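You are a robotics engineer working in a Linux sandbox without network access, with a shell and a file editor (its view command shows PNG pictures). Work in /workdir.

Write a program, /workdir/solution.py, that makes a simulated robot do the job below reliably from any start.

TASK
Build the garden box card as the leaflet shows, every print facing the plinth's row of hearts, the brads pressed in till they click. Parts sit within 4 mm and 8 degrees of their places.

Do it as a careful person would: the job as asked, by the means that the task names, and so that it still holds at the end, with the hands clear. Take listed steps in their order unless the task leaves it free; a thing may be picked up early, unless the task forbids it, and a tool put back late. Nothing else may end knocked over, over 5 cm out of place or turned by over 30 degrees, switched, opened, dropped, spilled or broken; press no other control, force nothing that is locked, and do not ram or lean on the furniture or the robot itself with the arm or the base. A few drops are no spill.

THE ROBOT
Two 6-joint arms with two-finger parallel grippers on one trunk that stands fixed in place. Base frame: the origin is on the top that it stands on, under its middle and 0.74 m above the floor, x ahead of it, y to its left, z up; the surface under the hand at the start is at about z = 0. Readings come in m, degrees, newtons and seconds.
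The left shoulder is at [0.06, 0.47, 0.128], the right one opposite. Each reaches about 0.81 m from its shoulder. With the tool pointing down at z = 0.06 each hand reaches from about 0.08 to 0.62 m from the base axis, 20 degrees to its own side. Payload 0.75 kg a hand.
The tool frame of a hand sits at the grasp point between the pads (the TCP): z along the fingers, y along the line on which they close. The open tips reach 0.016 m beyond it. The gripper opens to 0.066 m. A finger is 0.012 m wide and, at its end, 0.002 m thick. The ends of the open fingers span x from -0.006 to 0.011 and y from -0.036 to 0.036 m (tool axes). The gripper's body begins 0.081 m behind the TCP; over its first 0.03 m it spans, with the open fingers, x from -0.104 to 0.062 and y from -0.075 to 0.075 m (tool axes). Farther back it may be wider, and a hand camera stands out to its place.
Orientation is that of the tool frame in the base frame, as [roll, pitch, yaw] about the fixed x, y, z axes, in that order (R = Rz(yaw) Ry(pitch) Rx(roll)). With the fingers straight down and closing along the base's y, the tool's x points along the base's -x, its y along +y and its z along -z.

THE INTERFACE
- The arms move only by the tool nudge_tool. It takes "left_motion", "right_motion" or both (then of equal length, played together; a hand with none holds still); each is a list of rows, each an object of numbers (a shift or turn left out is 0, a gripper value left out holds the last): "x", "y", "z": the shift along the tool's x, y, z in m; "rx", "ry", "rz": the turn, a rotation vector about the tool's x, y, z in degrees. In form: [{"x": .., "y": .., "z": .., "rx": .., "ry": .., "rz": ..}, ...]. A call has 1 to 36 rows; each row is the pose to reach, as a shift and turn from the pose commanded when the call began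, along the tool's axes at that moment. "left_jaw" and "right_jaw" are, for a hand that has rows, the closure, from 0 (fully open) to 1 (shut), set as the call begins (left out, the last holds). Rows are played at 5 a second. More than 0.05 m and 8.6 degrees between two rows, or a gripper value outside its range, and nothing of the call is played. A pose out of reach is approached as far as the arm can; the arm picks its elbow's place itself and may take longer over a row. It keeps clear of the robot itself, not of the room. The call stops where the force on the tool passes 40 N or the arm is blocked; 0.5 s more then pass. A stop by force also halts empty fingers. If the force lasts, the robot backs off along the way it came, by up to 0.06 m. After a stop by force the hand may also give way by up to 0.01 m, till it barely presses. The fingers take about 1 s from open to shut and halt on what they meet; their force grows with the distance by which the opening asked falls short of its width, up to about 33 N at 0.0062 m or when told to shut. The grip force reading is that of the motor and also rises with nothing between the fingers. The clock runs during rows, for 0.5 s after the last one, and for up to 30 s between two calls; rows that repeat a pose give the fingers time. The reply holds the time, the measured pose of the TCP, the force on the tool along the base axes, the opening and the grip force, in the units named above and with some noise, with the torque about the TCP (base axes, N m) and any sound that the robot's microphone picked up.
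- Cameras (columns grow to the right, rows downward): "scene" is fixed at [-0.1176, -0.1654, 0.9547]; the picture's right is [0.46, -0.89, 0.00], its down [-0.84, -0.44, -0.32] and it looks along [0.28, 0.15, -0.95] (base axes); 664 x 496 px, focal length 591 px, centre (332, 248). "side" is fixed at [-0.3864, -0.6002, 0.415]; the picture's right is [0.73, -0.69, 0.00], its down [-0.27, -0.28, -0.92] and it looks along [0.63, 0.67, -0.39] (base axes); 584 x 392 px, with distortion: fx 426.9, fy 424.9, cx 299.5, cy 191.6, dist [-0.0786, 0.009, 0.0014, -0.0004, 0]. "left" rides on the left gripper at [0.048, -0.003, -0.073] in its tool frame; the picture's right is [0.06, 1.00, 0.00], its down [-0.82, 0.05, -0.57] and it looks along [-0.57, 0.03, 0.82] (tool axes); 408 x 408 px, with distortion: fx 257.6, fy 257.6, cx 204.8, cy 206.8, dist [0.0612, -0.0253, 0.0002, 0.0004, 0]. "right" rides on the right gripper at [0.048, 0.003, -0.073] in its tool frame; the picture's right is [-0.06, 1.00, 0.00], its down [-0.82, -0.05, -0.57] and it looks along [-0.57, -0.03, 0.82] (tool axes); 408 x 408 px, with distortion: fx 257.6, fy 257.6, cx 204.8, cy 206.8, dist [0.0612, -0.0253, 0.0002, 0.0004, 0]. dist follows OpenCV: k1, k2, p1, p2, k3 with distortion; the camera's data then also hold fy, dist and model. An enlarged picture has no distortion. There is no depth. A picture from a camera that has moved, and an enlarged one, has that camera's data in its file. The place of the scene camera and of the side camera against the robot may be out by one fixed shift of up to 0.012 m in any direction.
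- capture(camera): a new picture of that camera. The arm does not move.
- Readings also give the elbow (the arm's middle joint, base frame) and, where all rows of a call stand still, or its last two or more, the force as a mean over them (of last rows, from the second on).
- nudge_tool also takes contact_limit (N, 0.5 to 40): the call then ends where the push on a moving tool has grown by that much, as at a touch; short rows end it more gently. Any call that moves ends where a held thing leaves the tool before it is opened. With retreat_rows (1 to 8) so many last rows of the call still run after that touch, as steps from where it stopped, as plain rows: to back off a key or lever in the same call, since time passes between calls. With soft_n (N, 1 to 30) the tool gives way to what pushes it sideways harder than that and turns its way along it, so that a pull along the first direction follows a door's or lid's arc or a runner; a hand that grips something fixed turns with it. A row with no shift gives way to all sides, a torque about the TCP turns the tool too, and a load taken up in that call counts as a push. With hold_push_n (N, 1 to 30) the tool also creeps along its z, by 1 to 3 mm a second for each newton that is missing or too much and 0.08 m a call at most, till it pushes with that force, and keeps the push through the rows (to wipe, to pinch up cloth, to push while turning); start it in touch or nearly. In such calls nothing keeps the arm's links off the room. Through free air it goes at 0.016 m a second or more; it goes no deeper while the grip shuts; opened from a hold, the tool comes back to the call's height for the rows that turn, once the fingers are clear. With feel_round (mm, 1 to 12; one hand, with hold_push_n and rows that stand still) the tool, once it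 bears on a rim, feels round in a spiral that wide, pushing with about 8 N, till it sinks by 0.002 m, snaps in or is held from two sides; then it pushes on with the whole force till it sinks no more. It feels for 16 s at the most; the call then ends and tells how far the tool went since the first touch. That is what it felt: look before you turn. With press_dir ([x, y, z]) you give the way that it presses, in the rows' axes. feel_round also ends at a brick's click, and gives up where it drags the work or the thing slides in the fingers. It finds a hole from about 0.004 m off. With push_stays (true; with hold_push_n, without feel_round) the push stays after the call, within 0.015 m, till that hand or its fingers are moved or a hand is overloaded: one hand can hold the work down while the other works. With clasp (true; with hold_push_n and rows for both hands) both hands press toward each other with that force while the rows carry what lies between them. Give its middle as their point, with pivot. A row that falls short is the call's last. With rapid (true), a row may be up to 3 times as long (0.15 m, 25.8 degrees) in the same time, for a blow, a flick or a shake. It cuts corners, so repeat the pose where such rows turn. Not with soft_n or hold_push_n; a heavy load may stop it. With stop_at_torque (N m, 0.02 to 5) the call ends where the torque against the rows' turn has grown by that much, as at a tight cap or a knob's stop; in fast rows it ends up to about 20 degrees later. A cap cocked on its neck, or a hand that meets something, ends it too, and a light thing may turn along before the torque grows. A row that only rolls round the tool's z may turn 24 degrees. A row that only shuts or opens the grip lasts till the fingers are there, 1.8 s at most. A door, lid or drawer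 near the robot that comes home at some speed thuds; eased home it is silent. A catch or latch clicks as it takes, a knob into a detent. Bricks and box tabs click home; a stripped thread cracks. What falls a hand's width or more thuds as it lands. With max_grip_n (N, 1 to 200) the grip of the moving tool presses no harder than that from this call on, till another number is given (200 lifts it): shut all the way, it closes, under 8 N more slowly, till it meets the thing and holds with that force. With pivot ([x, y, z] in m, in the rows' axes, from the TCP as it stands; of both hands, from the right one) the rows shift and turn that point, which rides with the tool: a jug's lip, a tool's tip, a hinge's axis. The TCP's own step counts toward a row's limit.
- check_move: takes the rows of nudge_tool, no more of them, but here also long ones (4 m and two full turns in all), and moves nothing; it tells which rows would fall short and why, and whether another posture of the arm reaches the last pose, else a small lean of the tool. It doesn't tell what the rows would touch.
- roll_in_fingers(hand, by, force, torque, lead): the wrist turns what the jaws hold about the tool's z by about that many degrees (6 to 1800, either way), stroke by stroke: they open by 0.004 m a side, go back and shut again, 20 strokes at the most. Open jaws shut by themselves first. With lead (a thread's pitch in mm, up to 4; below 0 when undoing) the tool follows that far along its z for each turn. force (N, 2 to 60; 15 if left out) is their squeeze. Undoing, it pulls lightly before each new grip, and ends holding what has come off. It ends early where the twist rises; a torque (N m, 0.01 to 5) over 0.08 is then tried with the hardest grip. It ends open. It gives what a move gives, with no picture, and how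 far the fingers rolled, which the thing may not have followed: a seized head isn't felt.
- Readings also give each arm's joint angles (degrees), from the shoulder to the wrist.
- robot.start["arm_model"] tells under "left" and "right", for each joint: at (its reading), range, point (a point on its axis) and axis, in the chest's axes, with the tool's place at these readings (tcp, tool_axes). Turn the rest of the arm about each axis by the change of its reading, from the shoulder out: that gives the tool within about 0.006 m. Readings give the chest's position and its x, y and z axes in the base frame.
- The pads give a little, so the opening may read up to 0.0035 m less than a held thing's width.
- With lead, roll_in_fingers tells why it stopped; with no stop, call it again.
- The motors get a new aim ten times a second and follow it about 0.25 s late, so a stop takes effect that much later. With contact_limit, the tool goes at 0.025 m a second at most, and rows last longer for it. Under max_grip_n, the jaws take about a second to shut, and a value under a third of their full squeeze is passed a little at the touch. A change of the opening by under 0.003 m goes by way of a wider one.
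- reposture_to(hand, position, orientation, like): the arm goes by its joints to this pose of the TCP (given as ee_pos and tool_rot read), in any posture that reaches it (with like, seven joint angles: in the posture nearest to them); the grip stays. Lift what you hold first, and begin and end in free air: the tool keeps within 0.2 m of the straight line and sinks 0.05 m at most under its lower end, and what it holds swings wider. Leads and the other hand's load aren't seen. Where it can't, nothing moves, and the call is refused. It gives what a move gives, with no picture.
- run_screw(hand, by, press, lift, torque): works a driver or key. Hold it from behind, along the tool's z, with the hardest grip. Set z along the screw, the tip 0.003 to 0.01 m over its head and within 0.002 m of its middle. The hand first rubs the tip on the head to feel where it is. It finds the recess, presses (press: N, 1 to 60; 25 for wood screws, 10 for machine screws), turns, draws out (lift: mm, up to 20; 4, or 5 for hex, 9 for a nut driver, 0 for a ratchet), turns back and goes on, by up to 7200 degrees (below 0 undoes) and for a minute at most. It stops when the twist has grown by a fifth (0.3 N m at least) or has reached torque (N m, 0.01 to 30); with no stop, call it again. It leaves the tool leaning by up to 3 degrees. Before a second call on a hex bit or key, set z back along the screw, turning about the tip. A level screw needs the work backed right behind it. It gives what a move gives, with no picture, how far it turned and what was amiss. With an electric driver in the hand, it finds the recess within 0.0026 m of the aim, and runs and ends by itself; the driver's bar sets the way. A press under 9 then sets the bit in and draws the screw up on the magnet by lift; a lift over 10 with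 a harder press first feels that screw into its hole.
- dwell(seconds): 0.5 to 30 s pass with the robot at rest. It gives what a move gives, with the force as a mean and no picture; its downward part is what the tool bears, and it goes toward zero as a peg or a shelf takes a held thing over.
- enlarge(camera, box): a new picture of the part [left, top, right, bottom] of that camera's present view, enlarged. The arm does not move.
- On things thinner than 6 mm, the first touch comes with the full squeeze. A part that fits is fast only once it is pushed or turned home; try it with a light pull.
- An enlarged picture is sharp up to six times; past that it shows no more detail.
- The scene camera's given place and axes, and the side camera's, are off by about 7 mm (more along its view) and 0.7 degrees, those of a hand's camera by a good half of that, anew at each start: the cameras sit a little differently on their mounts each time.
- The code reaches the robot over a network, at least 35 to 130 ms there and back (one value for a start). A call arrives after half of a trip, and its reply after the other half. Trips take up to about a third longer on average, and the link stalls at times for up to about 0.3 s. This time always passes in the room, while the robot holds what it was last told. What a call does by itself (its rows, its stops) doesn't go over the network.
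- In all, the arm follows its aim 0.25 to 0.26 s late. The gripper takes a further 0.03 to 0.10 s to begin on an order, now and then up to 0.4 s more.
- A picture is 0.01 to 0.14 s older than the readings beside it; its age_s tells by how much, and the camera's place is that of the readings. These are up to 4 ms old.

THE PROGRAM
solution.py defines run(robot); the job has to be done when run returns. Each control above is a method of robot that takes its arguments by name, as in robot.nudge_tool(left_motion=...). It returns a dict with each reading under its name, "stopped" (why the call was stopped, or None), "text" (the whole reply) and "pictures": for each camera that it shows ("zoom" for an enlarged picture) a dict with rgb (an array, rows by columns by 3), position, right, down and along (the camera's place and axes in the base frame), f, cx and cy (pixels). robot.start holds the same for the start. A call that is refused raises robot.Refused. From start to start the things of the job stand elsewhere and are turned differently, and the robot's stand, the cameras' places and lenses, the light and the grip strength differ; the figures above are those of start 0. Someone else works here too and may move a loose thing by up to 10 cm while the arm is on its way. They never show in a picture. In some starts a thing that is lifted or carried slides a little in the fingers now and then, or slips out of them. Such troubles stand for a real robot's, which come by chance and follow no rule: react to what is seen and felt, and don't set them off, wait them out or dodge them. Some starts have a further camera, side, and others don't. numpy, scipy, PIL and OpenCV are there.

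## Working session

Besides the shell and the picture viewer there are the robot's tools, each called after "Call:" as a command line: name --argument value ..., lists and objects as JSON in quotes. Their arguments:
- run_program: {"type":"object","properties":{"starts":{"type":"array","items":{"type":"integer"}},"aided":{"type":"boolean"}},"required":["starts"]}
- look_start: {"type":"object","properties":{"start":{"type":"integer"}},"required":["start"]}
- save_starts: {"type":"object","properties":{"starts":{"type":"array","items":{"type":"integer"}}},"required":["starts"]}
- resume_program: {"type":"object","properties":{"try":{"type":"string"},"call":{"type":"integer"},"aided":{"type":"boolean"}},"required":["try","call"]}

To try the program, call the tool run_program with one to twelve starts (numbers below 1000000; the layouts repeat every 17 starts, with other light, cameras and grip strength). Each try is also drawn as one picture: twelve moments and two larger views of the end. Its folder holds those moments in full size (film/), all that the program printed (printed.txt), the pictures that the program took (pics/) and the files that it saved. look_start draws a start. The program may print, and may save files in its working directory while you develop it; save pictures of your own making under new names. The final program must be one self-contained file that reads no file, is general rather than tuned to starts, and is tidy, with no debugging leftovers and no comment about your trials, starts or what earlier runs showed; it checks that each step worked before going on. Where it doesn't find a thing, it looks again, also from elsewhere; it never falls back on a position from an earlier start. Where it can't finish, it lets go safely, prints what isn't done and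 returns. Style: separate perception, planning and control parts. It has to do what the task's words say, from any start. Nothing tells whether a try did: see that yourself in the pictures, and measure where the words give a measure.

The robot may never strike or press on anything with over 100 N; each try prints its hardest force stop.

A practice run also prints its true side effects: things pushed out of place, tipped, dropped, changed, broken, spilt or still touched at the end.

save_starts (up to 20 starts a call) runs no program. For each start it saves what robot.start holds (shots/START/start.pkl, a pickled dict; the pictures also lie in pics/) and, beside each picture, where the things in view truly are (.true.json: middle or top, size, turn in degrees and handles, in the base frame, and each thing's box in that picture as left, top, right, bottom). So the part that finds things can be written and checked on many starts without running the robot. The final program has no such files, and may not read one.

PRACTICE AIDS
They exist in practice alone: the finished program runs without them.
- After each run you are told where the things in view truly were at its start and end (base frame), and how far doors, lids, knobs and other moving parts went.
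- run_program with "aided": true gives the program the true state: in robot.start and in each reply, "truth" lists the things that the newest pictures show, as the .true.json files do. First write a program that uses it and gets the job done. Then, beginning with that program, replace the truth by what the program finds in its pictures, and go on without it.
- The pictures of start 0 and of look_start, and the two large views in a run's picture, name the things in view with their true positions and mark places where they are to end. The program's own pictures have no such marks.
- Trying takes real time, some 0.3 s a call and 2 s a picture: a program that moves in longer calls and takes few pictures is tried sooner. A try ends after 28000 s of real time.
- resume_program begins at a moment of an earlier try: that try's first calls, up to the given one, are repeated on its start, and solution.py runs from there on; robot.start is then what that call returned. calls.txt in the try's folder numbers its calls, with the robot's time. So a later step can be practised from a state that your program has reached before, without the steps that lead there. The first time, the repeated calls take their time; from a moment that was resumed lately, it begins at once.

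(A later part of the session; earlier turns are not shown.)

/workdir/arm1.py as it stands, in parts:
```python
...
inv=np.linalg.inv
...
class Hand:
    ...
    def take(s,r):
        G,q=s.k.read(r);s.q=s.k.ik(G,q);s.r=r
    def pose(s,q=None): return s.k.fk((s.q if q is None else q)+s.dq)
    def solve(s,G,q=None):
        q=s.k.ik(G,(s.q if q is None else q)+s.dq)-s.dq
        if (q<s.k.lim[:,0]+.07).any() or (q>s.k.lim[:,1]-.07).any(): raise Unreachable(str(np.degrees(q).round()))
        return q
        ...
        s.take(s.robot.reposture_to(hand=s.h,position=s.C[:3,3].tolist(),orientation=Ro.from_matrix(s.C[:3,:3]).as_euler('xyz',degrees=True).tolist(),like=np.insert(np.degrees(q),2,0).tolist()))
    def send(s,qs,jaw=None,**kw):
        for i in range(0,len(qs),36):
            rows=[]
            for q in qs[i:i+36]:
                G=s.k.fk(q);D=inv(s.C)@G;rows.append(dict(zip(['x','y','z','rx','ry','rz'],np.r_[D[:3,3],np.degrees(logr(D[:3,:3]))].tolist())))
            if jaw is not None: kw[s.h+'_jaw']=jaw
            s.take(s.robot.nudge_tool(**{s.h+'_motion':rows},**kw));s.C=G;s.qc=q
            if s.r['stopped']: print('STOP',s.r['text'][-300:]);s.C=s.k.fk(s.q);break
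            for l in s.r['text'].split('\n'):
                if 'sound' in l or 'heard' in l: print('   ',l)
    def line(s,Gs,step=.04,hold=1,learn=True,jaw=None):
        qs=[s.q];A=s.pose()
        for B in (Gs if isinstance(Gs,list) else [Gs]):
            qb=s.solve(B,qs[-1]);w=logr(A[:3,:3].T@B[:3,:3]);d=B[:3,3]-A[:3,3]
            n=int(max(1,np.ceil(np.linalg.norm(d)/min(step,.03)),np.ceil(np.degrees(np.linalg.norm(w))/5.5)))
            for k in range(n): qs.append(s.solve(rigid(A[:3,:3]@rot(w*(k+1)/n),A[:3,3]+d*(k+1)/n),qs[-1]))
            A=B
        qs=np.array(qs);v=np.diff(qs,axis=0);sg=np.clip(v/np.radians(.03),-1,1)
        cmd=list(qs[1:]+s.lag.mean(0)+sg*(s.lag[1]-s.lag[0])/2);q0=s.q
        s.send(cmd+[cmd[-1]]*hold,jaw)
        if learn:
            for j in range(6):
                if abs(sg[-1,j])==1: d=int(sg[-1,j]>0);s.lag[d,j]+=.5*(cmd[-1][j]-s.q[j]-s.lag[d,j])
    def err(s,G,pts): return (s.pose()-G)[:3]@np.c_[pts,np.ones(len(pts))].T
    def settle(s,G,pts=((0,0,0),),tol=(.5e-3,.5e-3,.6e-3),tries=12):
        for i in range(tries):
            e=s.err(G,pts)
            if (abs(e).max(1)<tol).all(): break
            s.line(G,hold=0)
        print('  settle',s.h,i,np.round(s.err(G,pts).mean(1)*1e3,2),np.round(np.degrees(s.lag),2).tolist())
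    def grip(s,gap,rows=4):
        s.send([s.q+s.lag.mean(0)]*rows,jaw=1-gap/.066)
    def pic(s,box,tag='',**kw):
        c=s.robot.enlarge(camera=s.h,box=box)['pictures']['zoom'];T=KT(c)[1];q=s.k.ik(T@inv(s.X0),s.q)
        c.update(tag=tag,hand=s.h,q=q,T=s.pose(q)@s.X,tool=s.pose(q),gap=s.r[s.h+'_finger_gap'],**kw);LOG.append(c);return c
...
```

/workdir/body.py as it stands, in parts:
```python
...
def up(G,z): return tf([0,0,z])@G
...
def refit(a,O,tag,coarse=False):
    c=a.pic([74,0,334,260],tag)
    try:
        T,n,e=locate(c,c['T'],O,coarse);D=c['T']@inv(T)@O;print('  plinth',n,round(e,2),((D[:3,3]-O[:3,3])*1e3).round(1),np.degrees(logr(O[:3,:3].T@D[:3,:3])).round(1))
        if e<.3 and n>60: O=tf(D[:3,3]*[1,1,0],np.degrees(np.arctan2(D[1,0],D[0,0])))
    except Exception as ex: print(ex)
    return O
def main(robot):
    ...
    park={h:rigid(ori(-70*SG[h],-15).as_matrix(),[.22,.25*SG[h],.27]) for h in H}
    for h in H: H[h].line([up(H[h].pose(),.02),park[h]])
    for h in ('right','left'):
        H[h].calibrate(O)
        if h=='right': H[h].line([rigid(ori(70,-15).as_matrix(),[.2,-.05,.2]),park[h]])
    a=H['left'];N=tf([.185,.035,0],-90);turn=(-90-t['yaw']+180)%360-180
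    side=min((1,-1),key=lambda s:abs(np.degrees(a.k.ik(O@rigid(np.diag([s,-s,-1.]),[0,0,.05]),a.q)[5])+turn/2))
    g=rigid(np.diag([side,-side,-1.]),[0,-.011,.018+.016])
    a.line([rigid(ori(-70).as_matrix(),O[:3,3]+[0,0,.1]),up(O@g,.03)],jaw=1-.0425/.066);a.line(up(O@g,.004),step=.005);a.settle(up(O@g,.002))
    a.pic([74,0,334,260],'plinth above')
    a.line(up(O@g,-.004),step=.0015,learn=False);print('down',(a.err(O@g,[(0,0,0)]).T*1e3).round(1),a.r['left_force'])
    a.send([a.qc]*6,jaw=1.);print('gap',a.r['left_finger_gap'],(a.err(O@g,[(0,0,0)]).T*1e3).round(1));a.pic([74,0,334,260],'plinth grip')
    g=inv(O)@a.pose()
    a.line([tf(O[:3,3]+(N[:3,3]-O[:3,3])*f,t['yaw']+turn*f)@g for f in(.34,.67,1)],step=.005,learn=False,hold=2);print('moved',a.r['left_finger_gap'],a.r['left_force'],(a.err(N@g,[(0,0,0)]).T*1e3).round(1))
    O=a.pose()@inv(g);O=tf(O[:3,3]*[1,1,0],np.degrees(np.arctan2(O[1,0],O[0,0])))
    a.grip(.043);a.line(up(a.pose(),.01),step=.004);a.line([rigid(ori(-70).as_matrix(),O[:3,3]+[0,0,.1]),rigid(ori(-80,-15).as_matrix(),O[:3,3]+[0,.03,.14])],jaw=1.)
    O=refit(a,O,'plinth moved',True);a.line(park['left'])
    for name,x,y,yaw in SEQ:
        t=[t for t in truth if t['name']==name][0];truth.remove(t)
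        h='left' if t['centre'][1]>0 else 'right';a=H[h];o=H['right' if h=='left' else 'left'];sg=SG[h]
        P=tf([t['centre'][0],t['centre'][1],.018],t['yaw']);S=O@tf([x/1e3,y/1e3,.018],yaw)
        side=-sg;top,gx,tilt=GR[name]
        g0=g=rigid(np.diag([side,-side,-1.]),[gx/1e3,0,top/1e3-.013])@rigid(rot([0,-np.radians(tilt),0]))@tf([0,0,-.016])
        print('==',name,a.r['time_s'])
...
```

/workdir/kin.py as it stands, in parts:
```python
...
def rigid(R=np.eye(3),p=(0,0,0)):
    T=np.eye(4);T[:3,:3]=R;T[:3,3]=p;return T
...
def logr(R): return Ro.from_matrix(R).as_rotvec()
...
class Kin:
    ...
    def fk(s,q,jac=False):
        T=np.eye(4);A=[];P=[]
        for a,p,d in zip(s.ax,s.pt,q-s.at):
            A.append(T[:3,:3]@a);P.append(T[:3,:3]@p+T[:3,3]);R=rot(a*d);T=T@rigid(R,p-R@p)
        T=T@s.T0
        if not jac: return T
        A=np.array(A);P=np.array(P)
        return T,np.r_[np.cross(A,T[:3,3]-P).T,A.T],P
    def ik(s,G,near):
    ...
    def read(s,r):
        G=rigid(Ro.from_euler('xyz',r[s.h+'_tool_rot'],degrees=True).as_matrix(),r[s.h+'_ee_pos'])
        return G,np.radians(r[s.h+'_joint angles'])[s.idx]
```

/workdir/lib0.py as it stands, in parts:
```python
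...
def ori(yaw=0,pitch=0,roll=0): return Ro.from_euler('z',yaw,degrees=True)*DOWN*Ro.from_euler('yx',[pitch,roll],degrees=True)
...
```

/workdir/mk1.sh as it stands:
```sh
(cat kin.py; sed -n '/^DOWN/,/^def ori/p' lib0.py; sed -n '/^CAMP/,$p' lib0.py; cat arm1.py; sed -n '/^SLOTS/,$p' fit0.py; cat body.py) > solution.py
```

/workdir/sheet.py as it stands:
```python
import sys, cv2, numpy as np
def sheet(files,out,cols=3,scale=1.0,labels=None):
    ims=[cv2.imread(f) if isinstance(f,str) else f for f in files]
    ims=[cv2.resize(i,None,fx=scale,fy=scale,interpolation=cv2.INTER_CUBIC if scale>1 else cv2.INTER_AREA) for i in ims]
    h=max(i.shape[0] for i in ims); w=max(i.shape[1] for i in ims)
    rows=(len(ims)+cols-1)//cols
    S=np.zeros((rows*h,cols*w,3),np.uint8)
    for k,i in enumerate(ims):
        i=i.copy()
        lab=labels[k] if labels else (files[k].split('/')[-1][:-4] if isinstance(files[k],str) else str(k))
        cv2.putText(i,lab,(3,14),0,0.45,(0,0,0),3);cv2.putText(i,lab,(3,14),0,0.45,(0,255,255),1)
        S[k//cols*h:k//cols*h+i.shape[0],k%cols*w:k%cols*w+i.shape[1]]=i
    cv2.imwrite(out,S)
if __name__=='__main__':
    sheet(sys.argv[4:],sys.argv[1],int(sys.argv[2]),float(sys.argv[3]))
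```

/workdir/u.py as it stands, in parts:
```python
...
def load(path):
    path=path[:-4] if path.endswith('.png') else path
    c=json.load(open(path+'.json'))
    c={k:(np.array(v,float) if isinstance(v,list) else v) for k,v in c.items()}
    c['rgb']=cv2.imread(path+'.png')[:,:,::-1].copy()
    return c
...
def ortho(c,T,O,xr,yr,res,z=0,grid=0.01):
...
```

View /workdir/v/a.png

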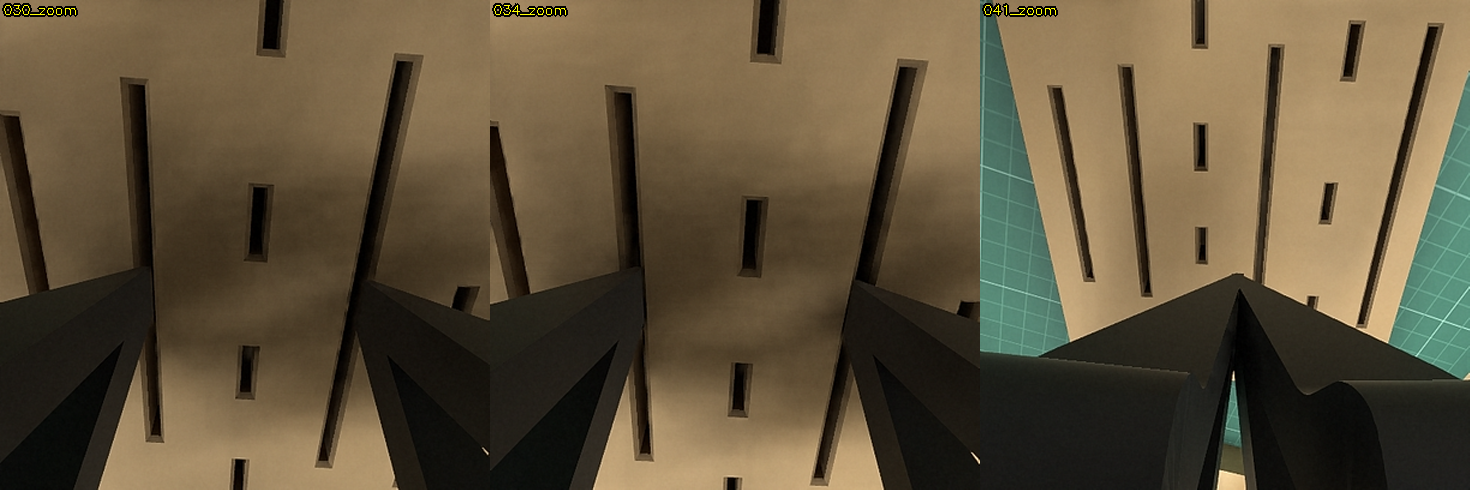

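View /workdir/v/b.png

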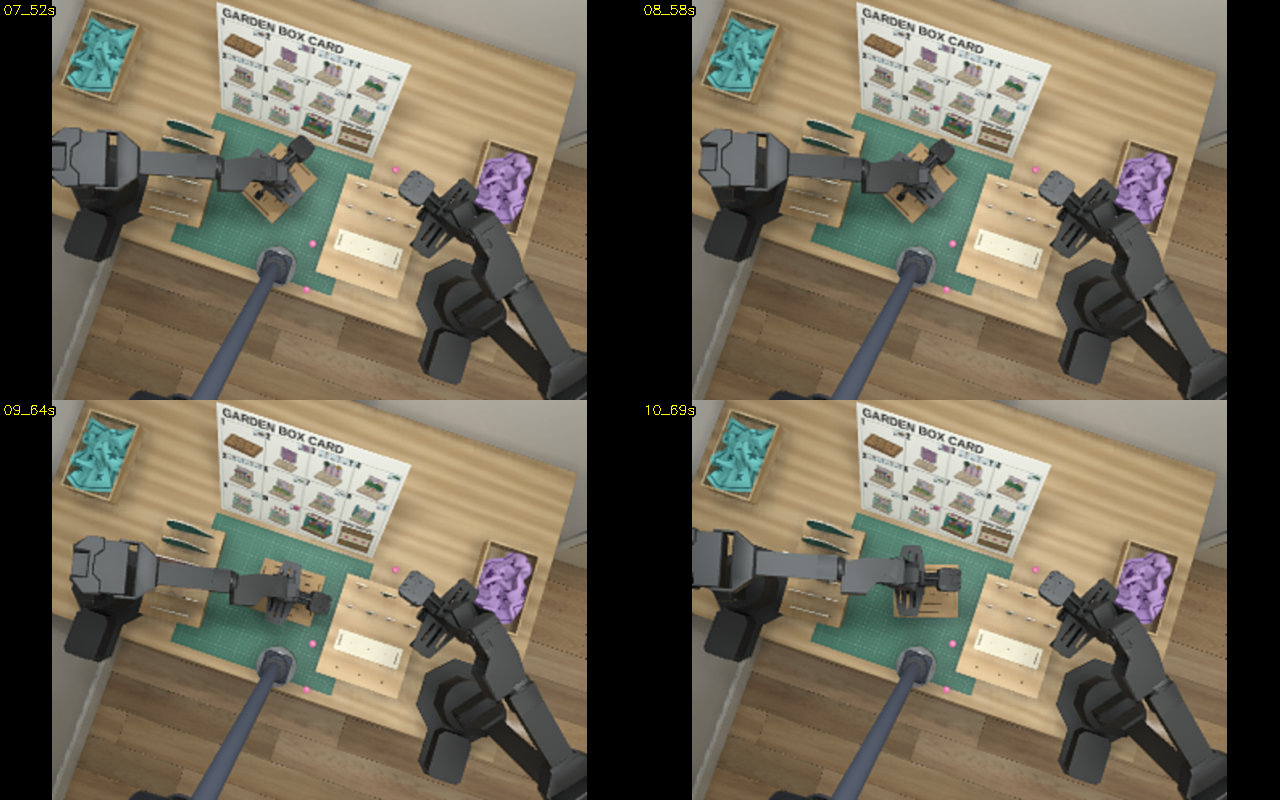

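```bash
cd /workdir && python3 - <<'E'
import re
s=open('kin.py').read()
s+='''    def refine(s,G,q0):
        T,J,_=s.fk(q0,True);w=np.r_[[1/1e-4]*3,[1/8e-4]*3];A=J*w[:,None]
        return q0+np.linalg.solve(A.T@A+np.eye(6)/1e-3**2,A.T@(w*np.r_[G[:3,3]-T[:3,3],logr(G[:3,:3]@T[:3,:3].T)]))
'''
open('kin.py','w').write(s)
s=open('arm1.py').read()
s=s.replace("s.q=s.k.ik(G,q);s.r=r","s.q=s.k.refine(G,q);s.r=r")
s=s.replace("""    def send(s,qs,jaw=None,**kw):
""","""    def send(s,qs0,jaw=None,**kw):
        qs=[];p=s.qc
        for q in qs0:
            D=inv(s.k.fk(p))@s.k.fk(q);n=int(max(1,np.ceil(np.linalg.norm(D[:3,3])/.046),np.ceil(np.degrees(np.linalg.norm(logr(D[:3,:3])))/8)))
            qs+=[p+(q-p)*(k+1)/n for k in range(n)];p=q
""")
s=s.replace("print('STOP',s.r['text'][-300:]);s.C=s.k.fk(s.q);break","print('STOP',s.r['stopped']);s.C=s.k.fk(s.q);s.qc=s.q;break")
s=s.replace("        if learn:\n","        if learn and not s.r['stopped']:\n")
s=s.replace("s.lag[d,j]+=.5*(cmd[-1][j]-s.q[j]-s.lag[d,j])","s.lag[d,j]+=.5*np.clip(cmd[-1][j]-s.q[j]-s.lag[d,j],-.01,.01)")
s=s.replace("print('  settle',s.h,i,np.round(s.err(G,pts).mean(1)*1e3,2),np.round(np.degrees(s.lag),2).tolist())","print('  settle',s.h,i,np.round(s.err(G,pts).mean(1)*1e3,2))")
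s=s.replace("q=s.k.ik(T@inv(s.X0),s.q)","q=s.k.refine(T@inv(s.X0),s.q)")
open('arm1.py','w').write(s)
s=open('body.py').read()
s=s.replace("jaw=1-.0425/.066","jaw=1-.042/.066").replace("a.line(up(O@g,-.004),step=.0015","a.line(up(O@g,-.003),step=.0015")
s=s.replace("a.grip(.043);a.line(up(a.pose(),.01),step=.004);a.line([rigid(ori(-70).as_matrix(),O[:3,3]+[0,0,.1]),","a.grip(.0416,8);print('released',a.r['left_finger_gap'],a.r['left_gripper_force']);a.line(up(a.pose(),.008),step=.002);refit(a,O,'lifted');a.line(up(a.pose(),.02));a.line([rigid(ori(-70).as_matrix(),O[:3,3]+[0,0,.1]),")
open('body.py','w').write(s)
E
sh mk1.sh && python3 -c "import solution"
```

```text
(no output)
```

Call:
run_program --starts '[2,9]' --aided true

```text
start 2: the program crashed; ended at 771 s after 586 calls; force stops 1, the hardest at 45 N; side effects: pressed on wallx+ with the arm or base; picture: runs/010_start2/film.png
truly, at the start (base frame, m): slotted plinth middle [0.202, 0.071, 0.009], turned -27.0 degrees; sky panel middle [0.169, 0.311, 0.065], turned -86.0 degrees; tree cut-out middle [0.254, -0.205, 0.057], turned -90.0 degrees; cloud cut-out middle [0.254, -0.275, 0.058], turned -90.0 degrees; sun cut-out middle [0.254, -0.135, 0.062], turned -90.0 degrees; hill strip middle [0.129, 0.308, 0.038], turned -86.0 degrees; pink flower cut-out middle [0.2, -0.231, 0.041], turned -90.0 degrees; orange flower cut-out middle [0.2, -0.283, 0.044], turned -90.0 degrees; butterfly cut-out middle [0.2, -0.179, 0.047], turned -90.0 degrees; red flower cut-out middle [0.2, -0.127, 0.039], turned -90.0 degrees; meadow strip middle [0.087, 0.305, 0.028], turned -86.0 degrees; hello banner middle [0.045, 0.302, 0.022], turned -86.0 degrees; dotted side wall middle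 [0.212, 0.314, 0.071], turned -86.0 degrees; dotted side wall middle [0.254, 0.317, 0.071], turned -86.0 degrees; roof strip middle [0.114, -0.205, 0.03], turned -90.0 degrees; pink brad middle [0.082, -0.068, 0.009], turned 167.0 degrees
truly, at the end (base frame, m): slotted plinth middle [0.262, 0.025, 0.009], turned -97.0 degrees; sky panel middle [0.321, 0.023, 0.071], turned -97.0 degrees; tree cut-out middle [0.3, 0.064, 0.055], turned -97.0 degrees; cloud cut-out middle [0.295, 0.021, 0.056], turned -97.0 degrees; sun cut-out middle [0.29, -0.023, 0.06], turned -97.0 degrees; hill strip middle [0.184, 0.287, 0.038], turned -73.0 degrees; pink flower cut-out middle [0.258, 0.077, 0.039], turned -97.0 degrees; orange flower cut-out middle [0.254, 0.043, 0.042], turned -97.0 degrees; butterfly cut-out middle [0.249, 0.01, 0.045], turned -97.0 degrees; red flower cut-out middle [0.245, -0.024, 0.037], turned -97.0 degrees; meadow strip middle [0.135, 0.067, 0.001], turned -94.0 degrees; hello banner middle [0.103, 0.263, 0.022], turned -74.0 degrees; dotted side wall middle [0.267, 0.312, 0.071], turned -73.0 degrees; dotted side wall middle [0.308, 0.325, 0.071], turned -73.0 degrees; roof strip middle [0.114, -0.205, 0.03], turned -90.0 degrees; pink brad middle [0.082, -0.068, 0.009], turned 167.0 degrees
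ce on the tool passed its limit at 45 N (the readings are from after the stop); the commanded pose is now the measured one
  try 0 0 [ -7.6   6.8 -11.8] [-0.8  3.5  1.3] [-0.1, 0.1, 4.2]
  home [-42.2   4.3  12.7] [ 0.  -4.8  1.3] [0.3, -3.4, -2.3]
  plinth 27 0.84 [-16.5  37.1  23.8] [19.2 20.  17.9]
== hello banner 748.3
STOP stopped in row 8 (left hand): the arm was blocked (upper arm on something outside); the commanded pose is now the measured one
STOP stopped in row 2 (left hand): the arm was blocked (upper arm on something outside); the commanded pose is now the measured one
STOP stopped in row 2 (left hand): the arm was blocked (upper arm on something outside); the commanded pose is now the measured one
STOP stopped in row 2 (left hand): the arm was blocked (upper arm on something outside); the commanded pose is now the measured one
STOP stopped in row 2 (left hand): the arm was blocked (upper arm on something outside); the commanded pose is now the measured one
STOP stopped in row 2 (left hand): the arm was blocked (upper arm on something outside); the commanded pose is now the measured one
STOP stopped in row 3 (left hand): the arm was blocked (upper arm on something outside); the commanded pose is now the measured one
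  settle left 11 [13.58 13.08 22.28]
  settle left 4 [ 8.81 26.82 63.81]
Traceback (most recent call last):
  File "solution.py", line 181, in run
    try: main(robot)
         ~~~~^^^^^^^
  File "solution.py", line 221, in main
    a.line(G,step=.005);a.settle(G,tol=(.7e-3,)*3,tries=5);a.grip(0,6);print('  gap',a.r[h+'_finger_gap'],a.r[h+'_gripper_force'],(a.err(G,[(0,0,0)]).T*1e3).round(1))
                                                           ~~~~~~^^^^^
  File "solution.py", line 116, in grip
    s.send([s.q+s.lag.mean(0)]*rows,jaw=1-gap/.066)
    ~~~~~~^^^^^^^^^^^^^^^^^^^^^^^^^^^^^^^^^^^^^^^^^
  File "solution.py", line 91, in send
    s.take(s.robot.nudge_tool(**{s.h+'_motion':rows},**kw));s.C=G;s.qc=q
           ~~~~~~~~~~~~~~~~~~^^^^^^^^^^^^^^^^^^^^^^^^^^^^^
Refused: row 3 steps farther than a row can; nothing moved

start 9: the program crashed; ended at 2 s after 2 calls; force stops 0; side effects: none; picture: runs/010_start9/film.png
truly, at the start (base frame, m): slotted plinth middle [0.222, 0.046, 0.009], turned -171.0 degrees; sky panel middle [0.15, 0.261, 0.065], turned -89.0 degrees; tree cut-out middle [0.254, -0.255, 0.057], turned -90.0 degrees; cloud cut-out middle [0.254, -0.325, 0.058], turned -90.0 degrees; sun cut-out middle [0.254, -0.185, 0.062], turned -90.0 degrees; hill strip middle [0.11, 0.26, 0.038], turned -89.0 degrees; pink flower cut-out middle [0.2, -0.281, 0.041], turned -90.0 degrees; orange flower cut-out middle [0.2, -0.333, 0.044], turned -90.0 degrees; butterfly cut-out middle [0.2, -0.229, 0.047], turned -90.0 degrees; red flower cut-out middle [0.2, -0.177, 0.039], turned -90.0 degrees; meadow strip middle [0.068, 0.259, 0.028], turned -89.0 degrees; hello banner middle [0.026, 0.258, 0.022], turned -89.0 degrees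; dotted side wall middle [0.194, 0.262, 0.071], turned -89.0 degrees; dotted side wall middle [0.236, 0.263, 0.071], turned -89.0 degrees; roof strip middle [0.114, -0.255, 0.03], turned -90.0 degrees; pink brad middle [0.308, -0.121, 0.009], turned 56.0 degrees
truly, at the end (base frame, m): slotted plinth middle [0.222, 0.046, 0.009], turned -171.0 degrees; sky panel middle [0.15, 0.261, 0.065], turned -89.0 degrees; tree cut-out middle [0.254, -0.255, 0.057], turned -90.0 degrees; cloud cut-out middle [0.254, -0.325, 0.058], turned -90.0 degrees; sun cut-out middle [0.254, -0.185, 0.062], turned -90.0 degrees; hill strip middle [0.11, 0.26, 0.038], turned -89.0 degrees; pink flower cut-out middle [0.2, -0.281, 0.041], turned -90.0 degrees; orange flower cut-out middle [0.2, -0.333, 0.044], turned -90.0 degrees; butterfly cut-out middle [0.2, -0.229, 0.047], turned -90.0 degrees; red flower cut-out middle [0.2, -0.177, 0.039], turned -90.0 degrees; meadow strip middle [0.068, 0.259, 0.028], turned -89.0 degrees; hello banner middle [0.026, 0.258, 0.022], turned -89.0 degrees; dotted side wall middle [0.194, 0.262, 0.071], turned -89.0 degrees; dotted side wall middle [0.236, 0.263, 0.071], turned -89.0 degrees; roof strip middle [0.114, -0.255, 0.03], turned -90.0 degrees; pink brad middle [0.308, -0.121, 0.009], turned 56.0 degrees
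Traceback (most recent call last):
  File "solution.py", line 181, in run
    try: main(robot)
         ~~~~^^^^^^^
  File "solution.py", line 196, in main
    for h in H: H[h].line([up(H[h].pose(),.02),park[h]])
                ~~~~~~~~~^^^^^^^^^^^^^^^^^^^^^^^^^^^^^^^
  File "solution.py", line 98, in line
    qb=s.solve(B,qs[-1]);w=logr(A[:3,:3].T@B[:3,:3]);d=B[:3,3]-A[:3,3]
  File "solution.py", line 75, in solve
    q=s.k.ik(G,(s.q if q is None else q)+s.dq)-s.dq
      ~~~~~~^^^^^^^^^^^^^^^^^^^^^^^^^^^^^^^^^^
  File "solution.py", line 28, in ik
    if abs(c)>.995: raise Unreachable('stretch')
                    ^^^^^^^^^^^^^^^^^^^^^^^^^^^^
<run_path>.Unreachable: stretch
```

```bash
cd /workdir && cat runs/010_start2/printed.txt | cut -c1-170 | head -150
```

```text
cal right 351 0.06 0.5 [-0.21 -0.24 -0.15 -0.53  0.63 -1.77] [ 1.   0.8 -0.1] [-0.01 -0.01 -0.05]
cal right 469 0.08 5.0 [-0.39  0.35 -1.18 -0.46  1.52 -1.99] [ 1.5 -0.3 -1. ] [-0.17  0.39  0.22]
cal right 357 0.06 8.2 [-0.18  0.42 -0.7  -0.43  0.88 -1.77] [-0.2  2.8 -2.4] [-0.16  0.29  0.17]
cal left 344 0.04 3.9 [ 2.25  0.62 -0.87 -5.4  -1.58  1.42] [-0.6 -0.8 -0.2] [-0.11  0.02 -0.01]
cal left 394 0.05 4.7 [ 2.51  0.25 -0.13 -5.53 -1.87  1.76] [-2.2  1.7  0.4] [-0.01 -0.04 -0.04]
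cal left 401 0.05 11.8 [ 2.6   0.54 -0.17 -5.61 -1.96  1.89] [-1.4  3.  -1. ] [-0.06 -0.16 -0.13]
  settle left 1 [-0.34  0.4  -0.35]
down [[-0.4 -0.  -1.7]] [-1.1, -0.6, 1.8]
gap 0.0407 [[-0.4 -0.  -2.2]]
moved 0.0408 [-0.2, 3.2, -1.7] [[ 0.1  0.5 -0.1]]
released 0.0411 6.8
  plinth 176 0.12 [-0.8  0.6 -0.4] [-0.  -0.2  0.3]
  plinth 362 0.07 [-0.1  0.7  0.1] [ 0.  -0.   0.4]
== sky panel 75.1
  settle left 2 [ 0.07  0.21 -0.56]
  settle left 3 [-0.65 -0.52  0.49]
  gap 0.0013 33.0 [[0.5 0.1 0.8]]
  settle left 11 [ 0.56 -0.22 -0.3 ]
  settle left 1 [ 0.19 -0.09  0.03]
  try 0 0 [2.9 0.6 9.2] [ 0.2 -0.3  0.1] [1.1, -1.7, 2.8]
  settle left 6 [-0.11 -0.03 -0.06]
  try 0 1.5 [ 1.3  2.6 10.2] [ 0.2 -0.3 -0.1] [1.4, 1.1, 10.5]
  settle left 7 [-0.34  0.44 -0.35]
  try 0 -1.5 [ 1.9  0.  10.3] [ 0.2 -0.4 -0. ] [-0.1, 0.9, 8.9]
  settle left 7 [-0.18  0.14 -0.08]
  try 1.5 0 [ 3.2  0.3 10.2] [-0.  -0.5  0. ] [0.5, 0.9, 8.0]
  settle left 9 [-0.37  0.36 -0.27]
  try -1.5 0 [-1.4  0.8  9.6] [ 0.1 -0.1  0.1] [1.0, -0.2, 9.9]
  settle left 4 [-0.1  -0.4   0.41]
  try 0 3 [1.4 2.3 9.7] [-0.1 -0.4 -0.2] [-0.2, -0.4, 9.0]
  settle left 10 [ 0.43  0.25 -0.3 ]
  try 0 -3 [ 1.5 -1.1  9.8] [ 0.2 -0.4  0.1] [1.7, -0.6, 9.2]
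  settle left 6 [-0.15 -0.24 -0.31]
  try 1.5 1.5 [2.8 2.  9.4] [ 0.2 -0.2 -0.2] [-0.1, 0.8, 9.0]
  settle left 2 [ 0.19 -0.    0.12]
  try -1.5 -1.5 [0.1 0.7 9.4] [ 0.3 -0.3  0. ] [1.6, -0.3, 10.0]
  settle left 4 [ 0.3   0.13 -0.41]
  try 1.5 -1.5 [ 2.2 -0.6  9. ] [-0.2 -0.1  0.2] [0.8, 0.3, 8.3]
  settle left 10 [-0.1  -0.47 -0.52]
  try -1.5 1.5 [1.9 2.7 9.6] [ 0.3 -0.8  0.1] [-0.2, -0.2, 9.9]
  home [6.5 3.4 9.1] [ 0.3 -1.2 -0.1] [-2.3, 3.5, 14.3]
  plinth 281 0.11 [-0.4 -0.9 -0.7] [-0.4 -0.1 -0.1]
== tree cut-out 119.7
  settle right 1 [-0.49 -0.74 -0.56]
  settle right 2 [ 0.33  0.33 -0.66]
  gap 0.0012 33.1 [[ 0.9 -0.4 -0.4]]
  settle right 6 [0.06 0.27 0.08]
  settle right 0 [0.06 0.27 0.08]
  try 0 0 [0.6 2.4 6. ] [ 0.3 -0.1 -0.2] [-0.5, 0.0, 0.8]
  home [0.1 2.3 1.6] [0.2 0.2 0. ] [0.6, 0.7, 2.4]
  plinth 144 0.09 [ 0.6  0.5 -0.1] [ 0.1  0.3 -0.1]
== cloud cut-out 271.0
  settle right 2 [-0.23 -0.34  0.66]
  settle right 0 [-0.11  0.07  0.06]
  gap 0.0016 33.0 [[ 0.7 -0.7  0.3]]
  settle right 8 [-0.06  0.02 -0.35]
  settle right 0 [-0.06  0.02 -0.35]
  try 0 0 [-0.8  0.4  9.3] [-0.1  0.2 -0.2] [-0.3, -1.1, 8.6]
  settle right 5 [-0.25 -0.34 -0.47]
  try 0 1.5 [-0.5  1.1  6.4] [ 0.   0.1 -0.1] [0.3, 1.1, 2.0]
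  home [-1.3  1.4  0. ] [0.1 0.2 0. ] [0.4, 1.4, 1.7]
  plinth 287 0.1 [0.2 0.2 0.5] [ 0.   0.2 -0.1]
== sun cut-out 328.7
  settle right 3 [-0.23 -0.49 -0.56]
  settle right 1 [-0.51  0.26 -0.2 ]
  gap 0.0012 33.1 [[ 1.  -0.8 -0.2]]
  settle right 7 [ 0.42  0.1  -0.28]
  settle right 0 [ 0.42  0.1  -0.28]
  try 0 0 [-0.9  1.5  7.5] [-0.1  0.2 -0.4] [0.3, -1.9, 6.3]
  home [-1.2  2.2 -2.3] [-0.1  0.1 -0.1] [-0.4, 0.4, 1.5]
  plinth 346 0.11 [0.3 0.2 1. ] [-0.1  0.3 -0. ]
== hill strip 367.8
  settle left 1 [-0.78  0.47  0.01]
  settle left 4 [-1.93 -1.57 15.07]
  gap 0.0 24.5 [[-3.1 -3.3 31.1]]
  settle left 11 [ 0.45  0.77 -0.53]
  settle left 11 [ 2.28 -0.71  7.79]
  try 0 0 [-0.5  0.1  3.6] [ 0.1  0.2 -0.1] [-0.8, 1.4, 1.5]
  home [-1.4  1.8 -2. ] [-0.   0.1  0.2] [-0.9, 0.3, 2.5]
  plinth 322 0.08 [-0.6 -0.1 -0.1] [-0.3 -0.   0.2]
== pink flower cut-out 425.5
  settle right 2 [0.15 0.51 0.42]
  settle right 4 [0.41 0.44 0.1 ]
  gap 0.0015 32.9 [[ 0.6  0.1 -0.2]]
  settle right 2 [ 0.25 -0.26 -0.51]
  settle right 0 [ 0.25 -0.26 -0.51]
  try 0 0 [1.6 0.5 3. ] [-0.  -0.5 -0.2] [-0.3, -2.0, 4.2]
  home [ 1.9  0.6 -0.8] [-0.1 -0.  -0.1] [0.1, 1.3, 2.4]
  plinth 143 0.11 [-1.3  5.5  0.6] [ 0.3  0.  -0.1]
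== orange flower cut-out 496.3
  settle right 5 [-0.01  0.01 -0.49]
  settle right 4 [-0.33  0.63  0.35]
  gap 0.0015 33.4 [[0.2 0.4 0.1]]
  settle right 11 [ 0.39 -0.02 -2.29]
  settle right 9 [-0.18  0.38 -0.51]
  try 0 0 [-0.3  0.5  8.1] [0.1 0.  0. ] [0.6, 0.2, 2.3]
  home [-0.8  1.5 -0.2] [ 0.2  0.1 -0. ] [-0.3, 1.1, 1.2]
  plinth 193 0.1 [ 0.  -0.   0.7] [-0.   0.   0.1]
== butterfly cut-out 564.7
  settle right 2 [-0.59  0.37  0.26]
  settle right 1 [-0.37 -0.08 -0.16]
  gap 0.0019 33.0 [[ 0.3 -0.5 -0.2]]
  settle right 5 [-0.42 -0.32 -0.34]
  settle right 0 [-0.42 -0.32 -0.34]
  try 0 0 [-0.2  1.   5.7] [-0.   0.  -0.2] [0.1, -0.4, 2.3]
  home [-0.7  1.5 -1.3] [-0.  -0.1 -0.1] [0.1, -1.4, 1.9]
  plinth 301 0.12 [0.  0.4 0.8] [-0.1  0.1 -0. ]
== red flower cut-out 613.7
  settle right 2 [ 0.15  0.42 -0.17]
  settle right 1 [0.22 0.11 0.36]
  gap 0.0012 32.8 [[1.  0.4 1. ]]
  settle right 1 [ 0.11 -0.06 -0.02]
  settle right 0 [ 0.11 -0.06 -0.02]
  try 0 0 [0.6 0.3 6.8] [-0.  -0.1 -0.1] [0.3, 1.1, 0.3]
  home [ 1.   0.5 -1. ] [-0.1 -0.1 -0.3] [0.5, 0.8, 1.3]
  plinth 304 0.14 [ 0.5 -0.   1.4] [-0.1  0.1 -0. ]
== meadow strip 647.3
STOP stopped in row 8 (left hand): the arm was blocked (upper arm on something outside); the commanded pose is now the measured one
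STOP stopped in row 3 (left hand): the arm was blocked (upper arm on something outside); the commanded pose is now the measured one
STOP stopped in row 3 (left hand): the arm was blocked (upper arm on something outside); the commanded pose is now the measured one
STOP stopped in row 3 (left hand): the arm was blocked (upper arm on something outside); the commanded pose is now the measured one
STOP stopped in row 2 (left hand): the arm was blocked (upper arm on something outside); the commanded pose is now the measured one
STOP stopped in row 1 (left hand): the arm was blocked; the commanded pose is now the measured one
STOP stopped in row 2 (left hand): the arm was blocked (upper arm on something outside); the commanded pose is now the measured one
STOP stopped in row 2 (left hand): the arm was blocked (upper arm on something outside); the commanded pose is now the measured one
STOP stopped in row 2 (left hand): the arm was blocked (upper arm on something outside); the commanded pose is now the measured one
STOP stopped in row 2 (left hand): the arm was blocked (upper arm on something outside); the commanded pose is now the measured one
STOP stopped in row 2 (left hand): the arm was blocked (upper arm on something outside); the commanded pose is now the measured one
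STOP stopped in row 1 (left hand): the arm was blocked (upper arm on something outside); the commanded pose is now the measured one
  settle left 11 [  6.48 -15.35 -13.  ]
  settle left 4 [ 18.3  -30.12  -2.98]
  gap 0.0023 32.8 [[ 36.2 -52.3  -5.8]]
  settle left 11 [ 32.94 -12.02  -1.78]
  settle left 11 [ 8.01  0.92 -0.66]
STOP stopped in row 4 (left hand): the force on the tool passed its limit at 45 N (the readings are from after the stop); the commanded pose is now the measured one
  try 0 0 [ -7.6   6.8 -11.8] [-0.8  3.5  1.3] [-0.1, 0.1, 4.2]
  home [-42.2   4.3  12.7] [ 0.  -4.8  1.3] [0.3, -3.4, -2.3]
  plinth 27 0.84 [-16.5  37.1  23.8] [19.2 20.  17.9]
== hello banner 748.3
STOP stopped in row 8 (left hand): the arm was blocked (upper arm on something outside); the commanded pose is now the measured one
STOP stopped in row 2 (left hand): the arm was blocked (upper arm on something outside); the commanded pose is now the measured one
STOP stopped in row 2 (left hand): the arm was blocked (upper arm on something outside); the commanded pose is now the measured one
STOP stopped in row 2 (left hand): the arm was blocked (upper arm on something outside); the commanded pose is now the measured one
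STOP stopped in row 2 (left hand): the arm was blocked (upper arm on something outside); the commanded pose is now the measured one
STOP stopped in row 2 (left hand): the arm was blocked (upper arm on something outside); the commanded pose is now the measured one
STOP stopped in row 3 (left hand): the arm was blocked (upper arm on something outside); the commanded pose is now the measured one
  settle left 11 [13.58 13.08 22.28]
  settle left 4 [ 8.81 26.82 63.81]
Traceback (most recent call last):
```

View /workdir/runs/010_start2/film.png

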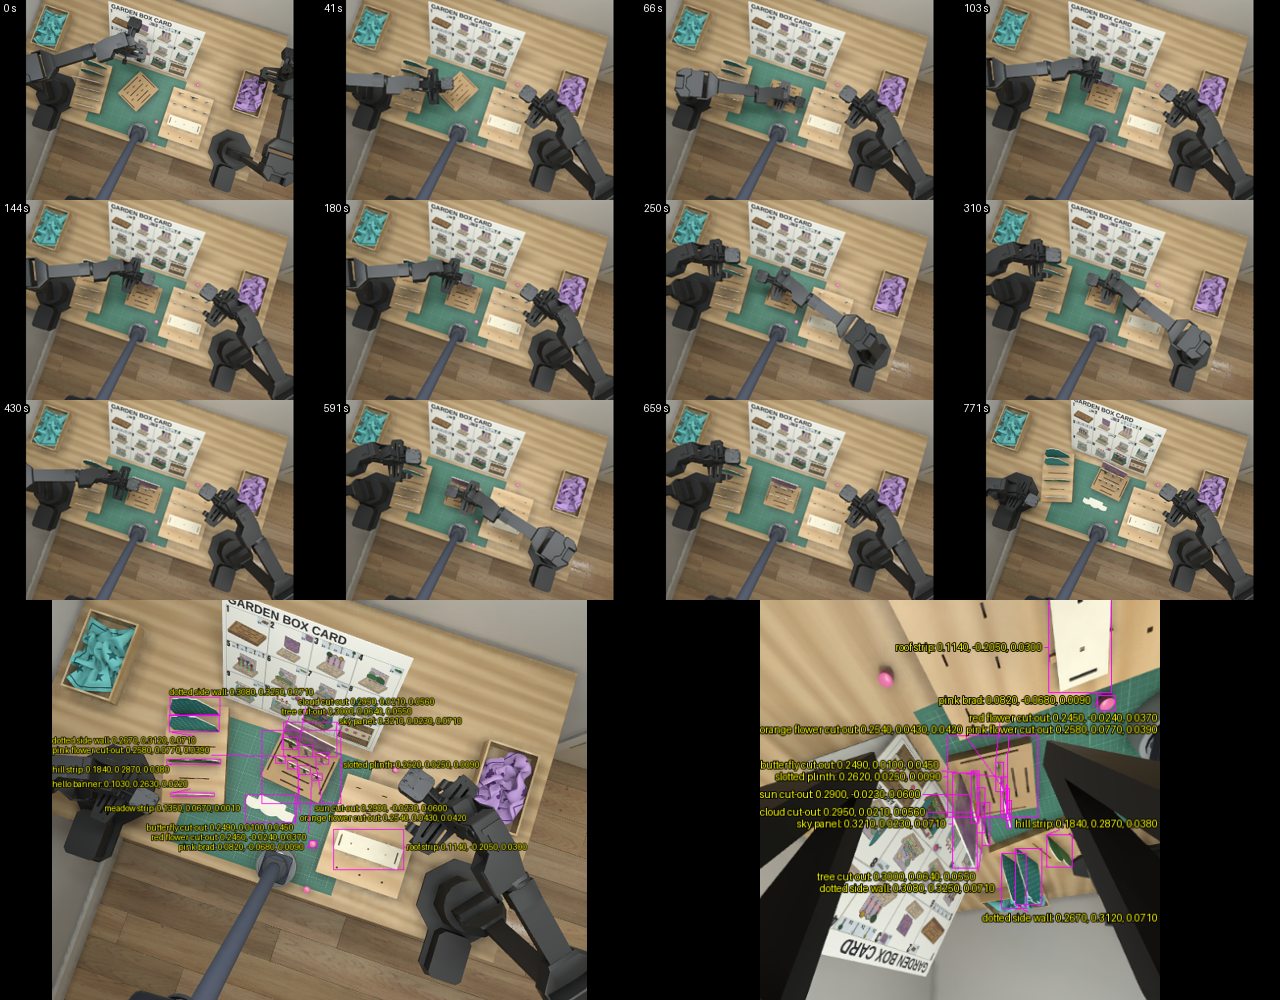

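```bash
cd /workdir && cat > lg.py <<'E'
import pickle,sys,cv2,numpy as np
from sheet import sheet
def L(run): return pickle.load(open(f'runs/{run}/log.pkl','rb'))
if __name__=='__main__':
    run,out,cols,scale=sys.argv[1:5];keys=sys.argv[5:]
    log=L(run)['log'];sel=[(i,c) for i,c in enumerate(log) if any(k in c['tag'] or k==str(i) for k in keys)]
    sheet([c['rgb'][...,::-1].copy() for i,c in sel],out,int(cols),float(scale),[f"{i} {c['tag']}" for i,c in sel])
E
python3 lg.py 010_start2 v/a.png 4 1 sky
```

```text
(no output)
```

View /workdir/v/a.png

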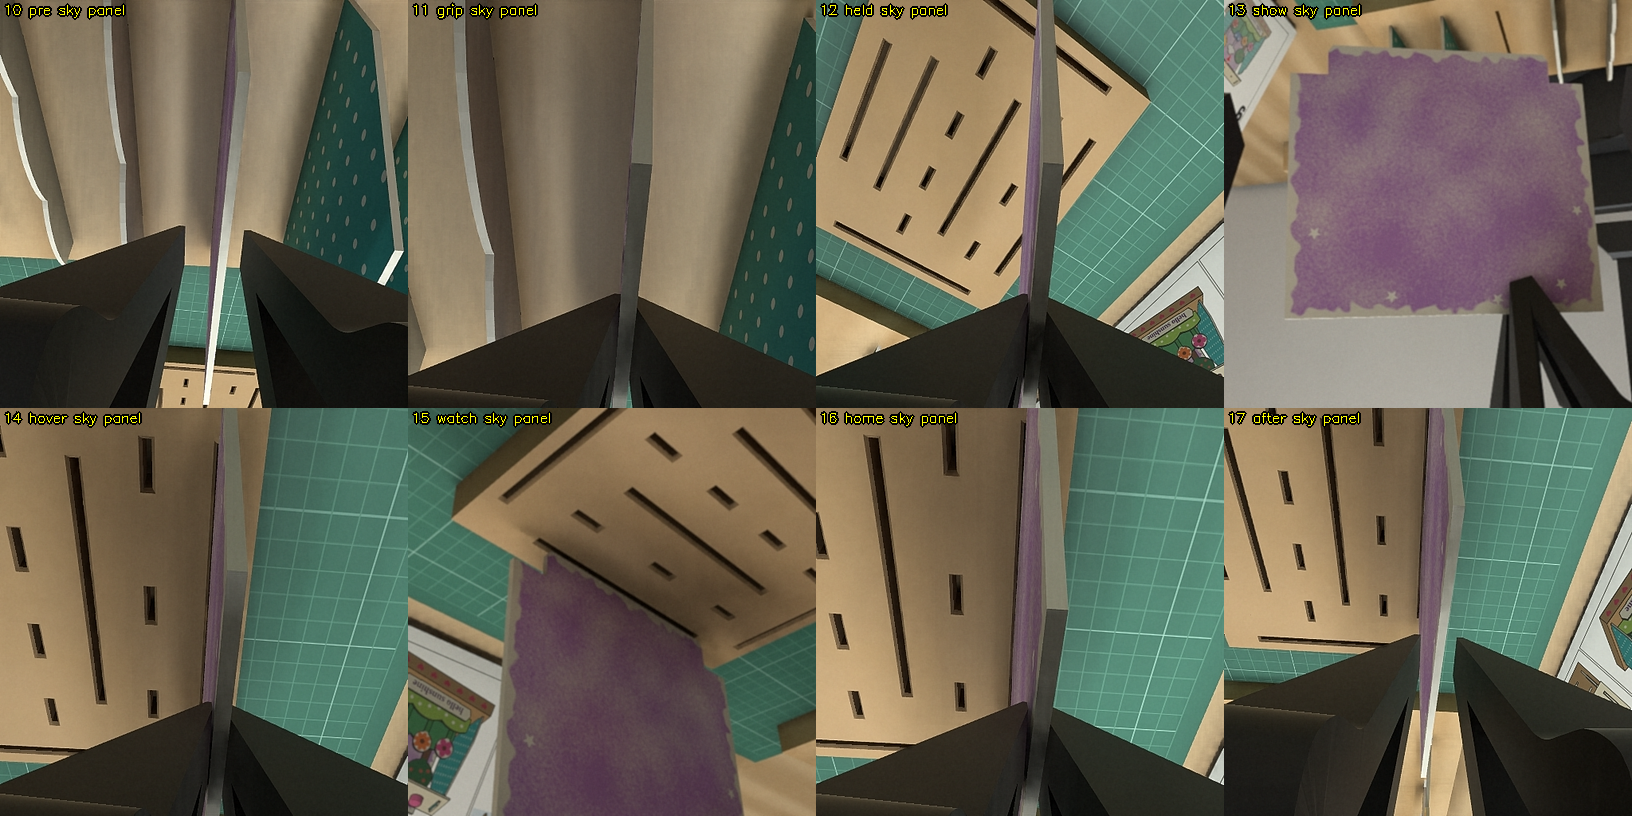

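```bash
cd /workdir && cat > t8.py <<'E'
from lg import *
from u import *
log=L('010_start2')['log']
F=np.eye(4);F[:3,:3]=[[1,0,0],[0,0,-1],[0,1,0]]
ims=[];lab=[]
for c in log:
    if c['tag'].startswith('show') and 'cut-out' in c['tag']:
        ims.append(ortho(c,c['T'],c['part']@F,(-.03,.03),(-.02,.1),.00022,z=.001));lab.append(c['tag'][5:])
sheet(ims,'v/a.png',7,1,lab)
ims=[]
for c in log:
    if c['tag'] in('show sky panel','watch sky panel'):
        ims.append(ortho(c,c['T'],c['part']@F,(-.08,.08),(-.025,.115),.00022,z=.001))
sheet(ims,'v/b.png',2,1)
E
python3 t8.py
```

```text
(no output)
```

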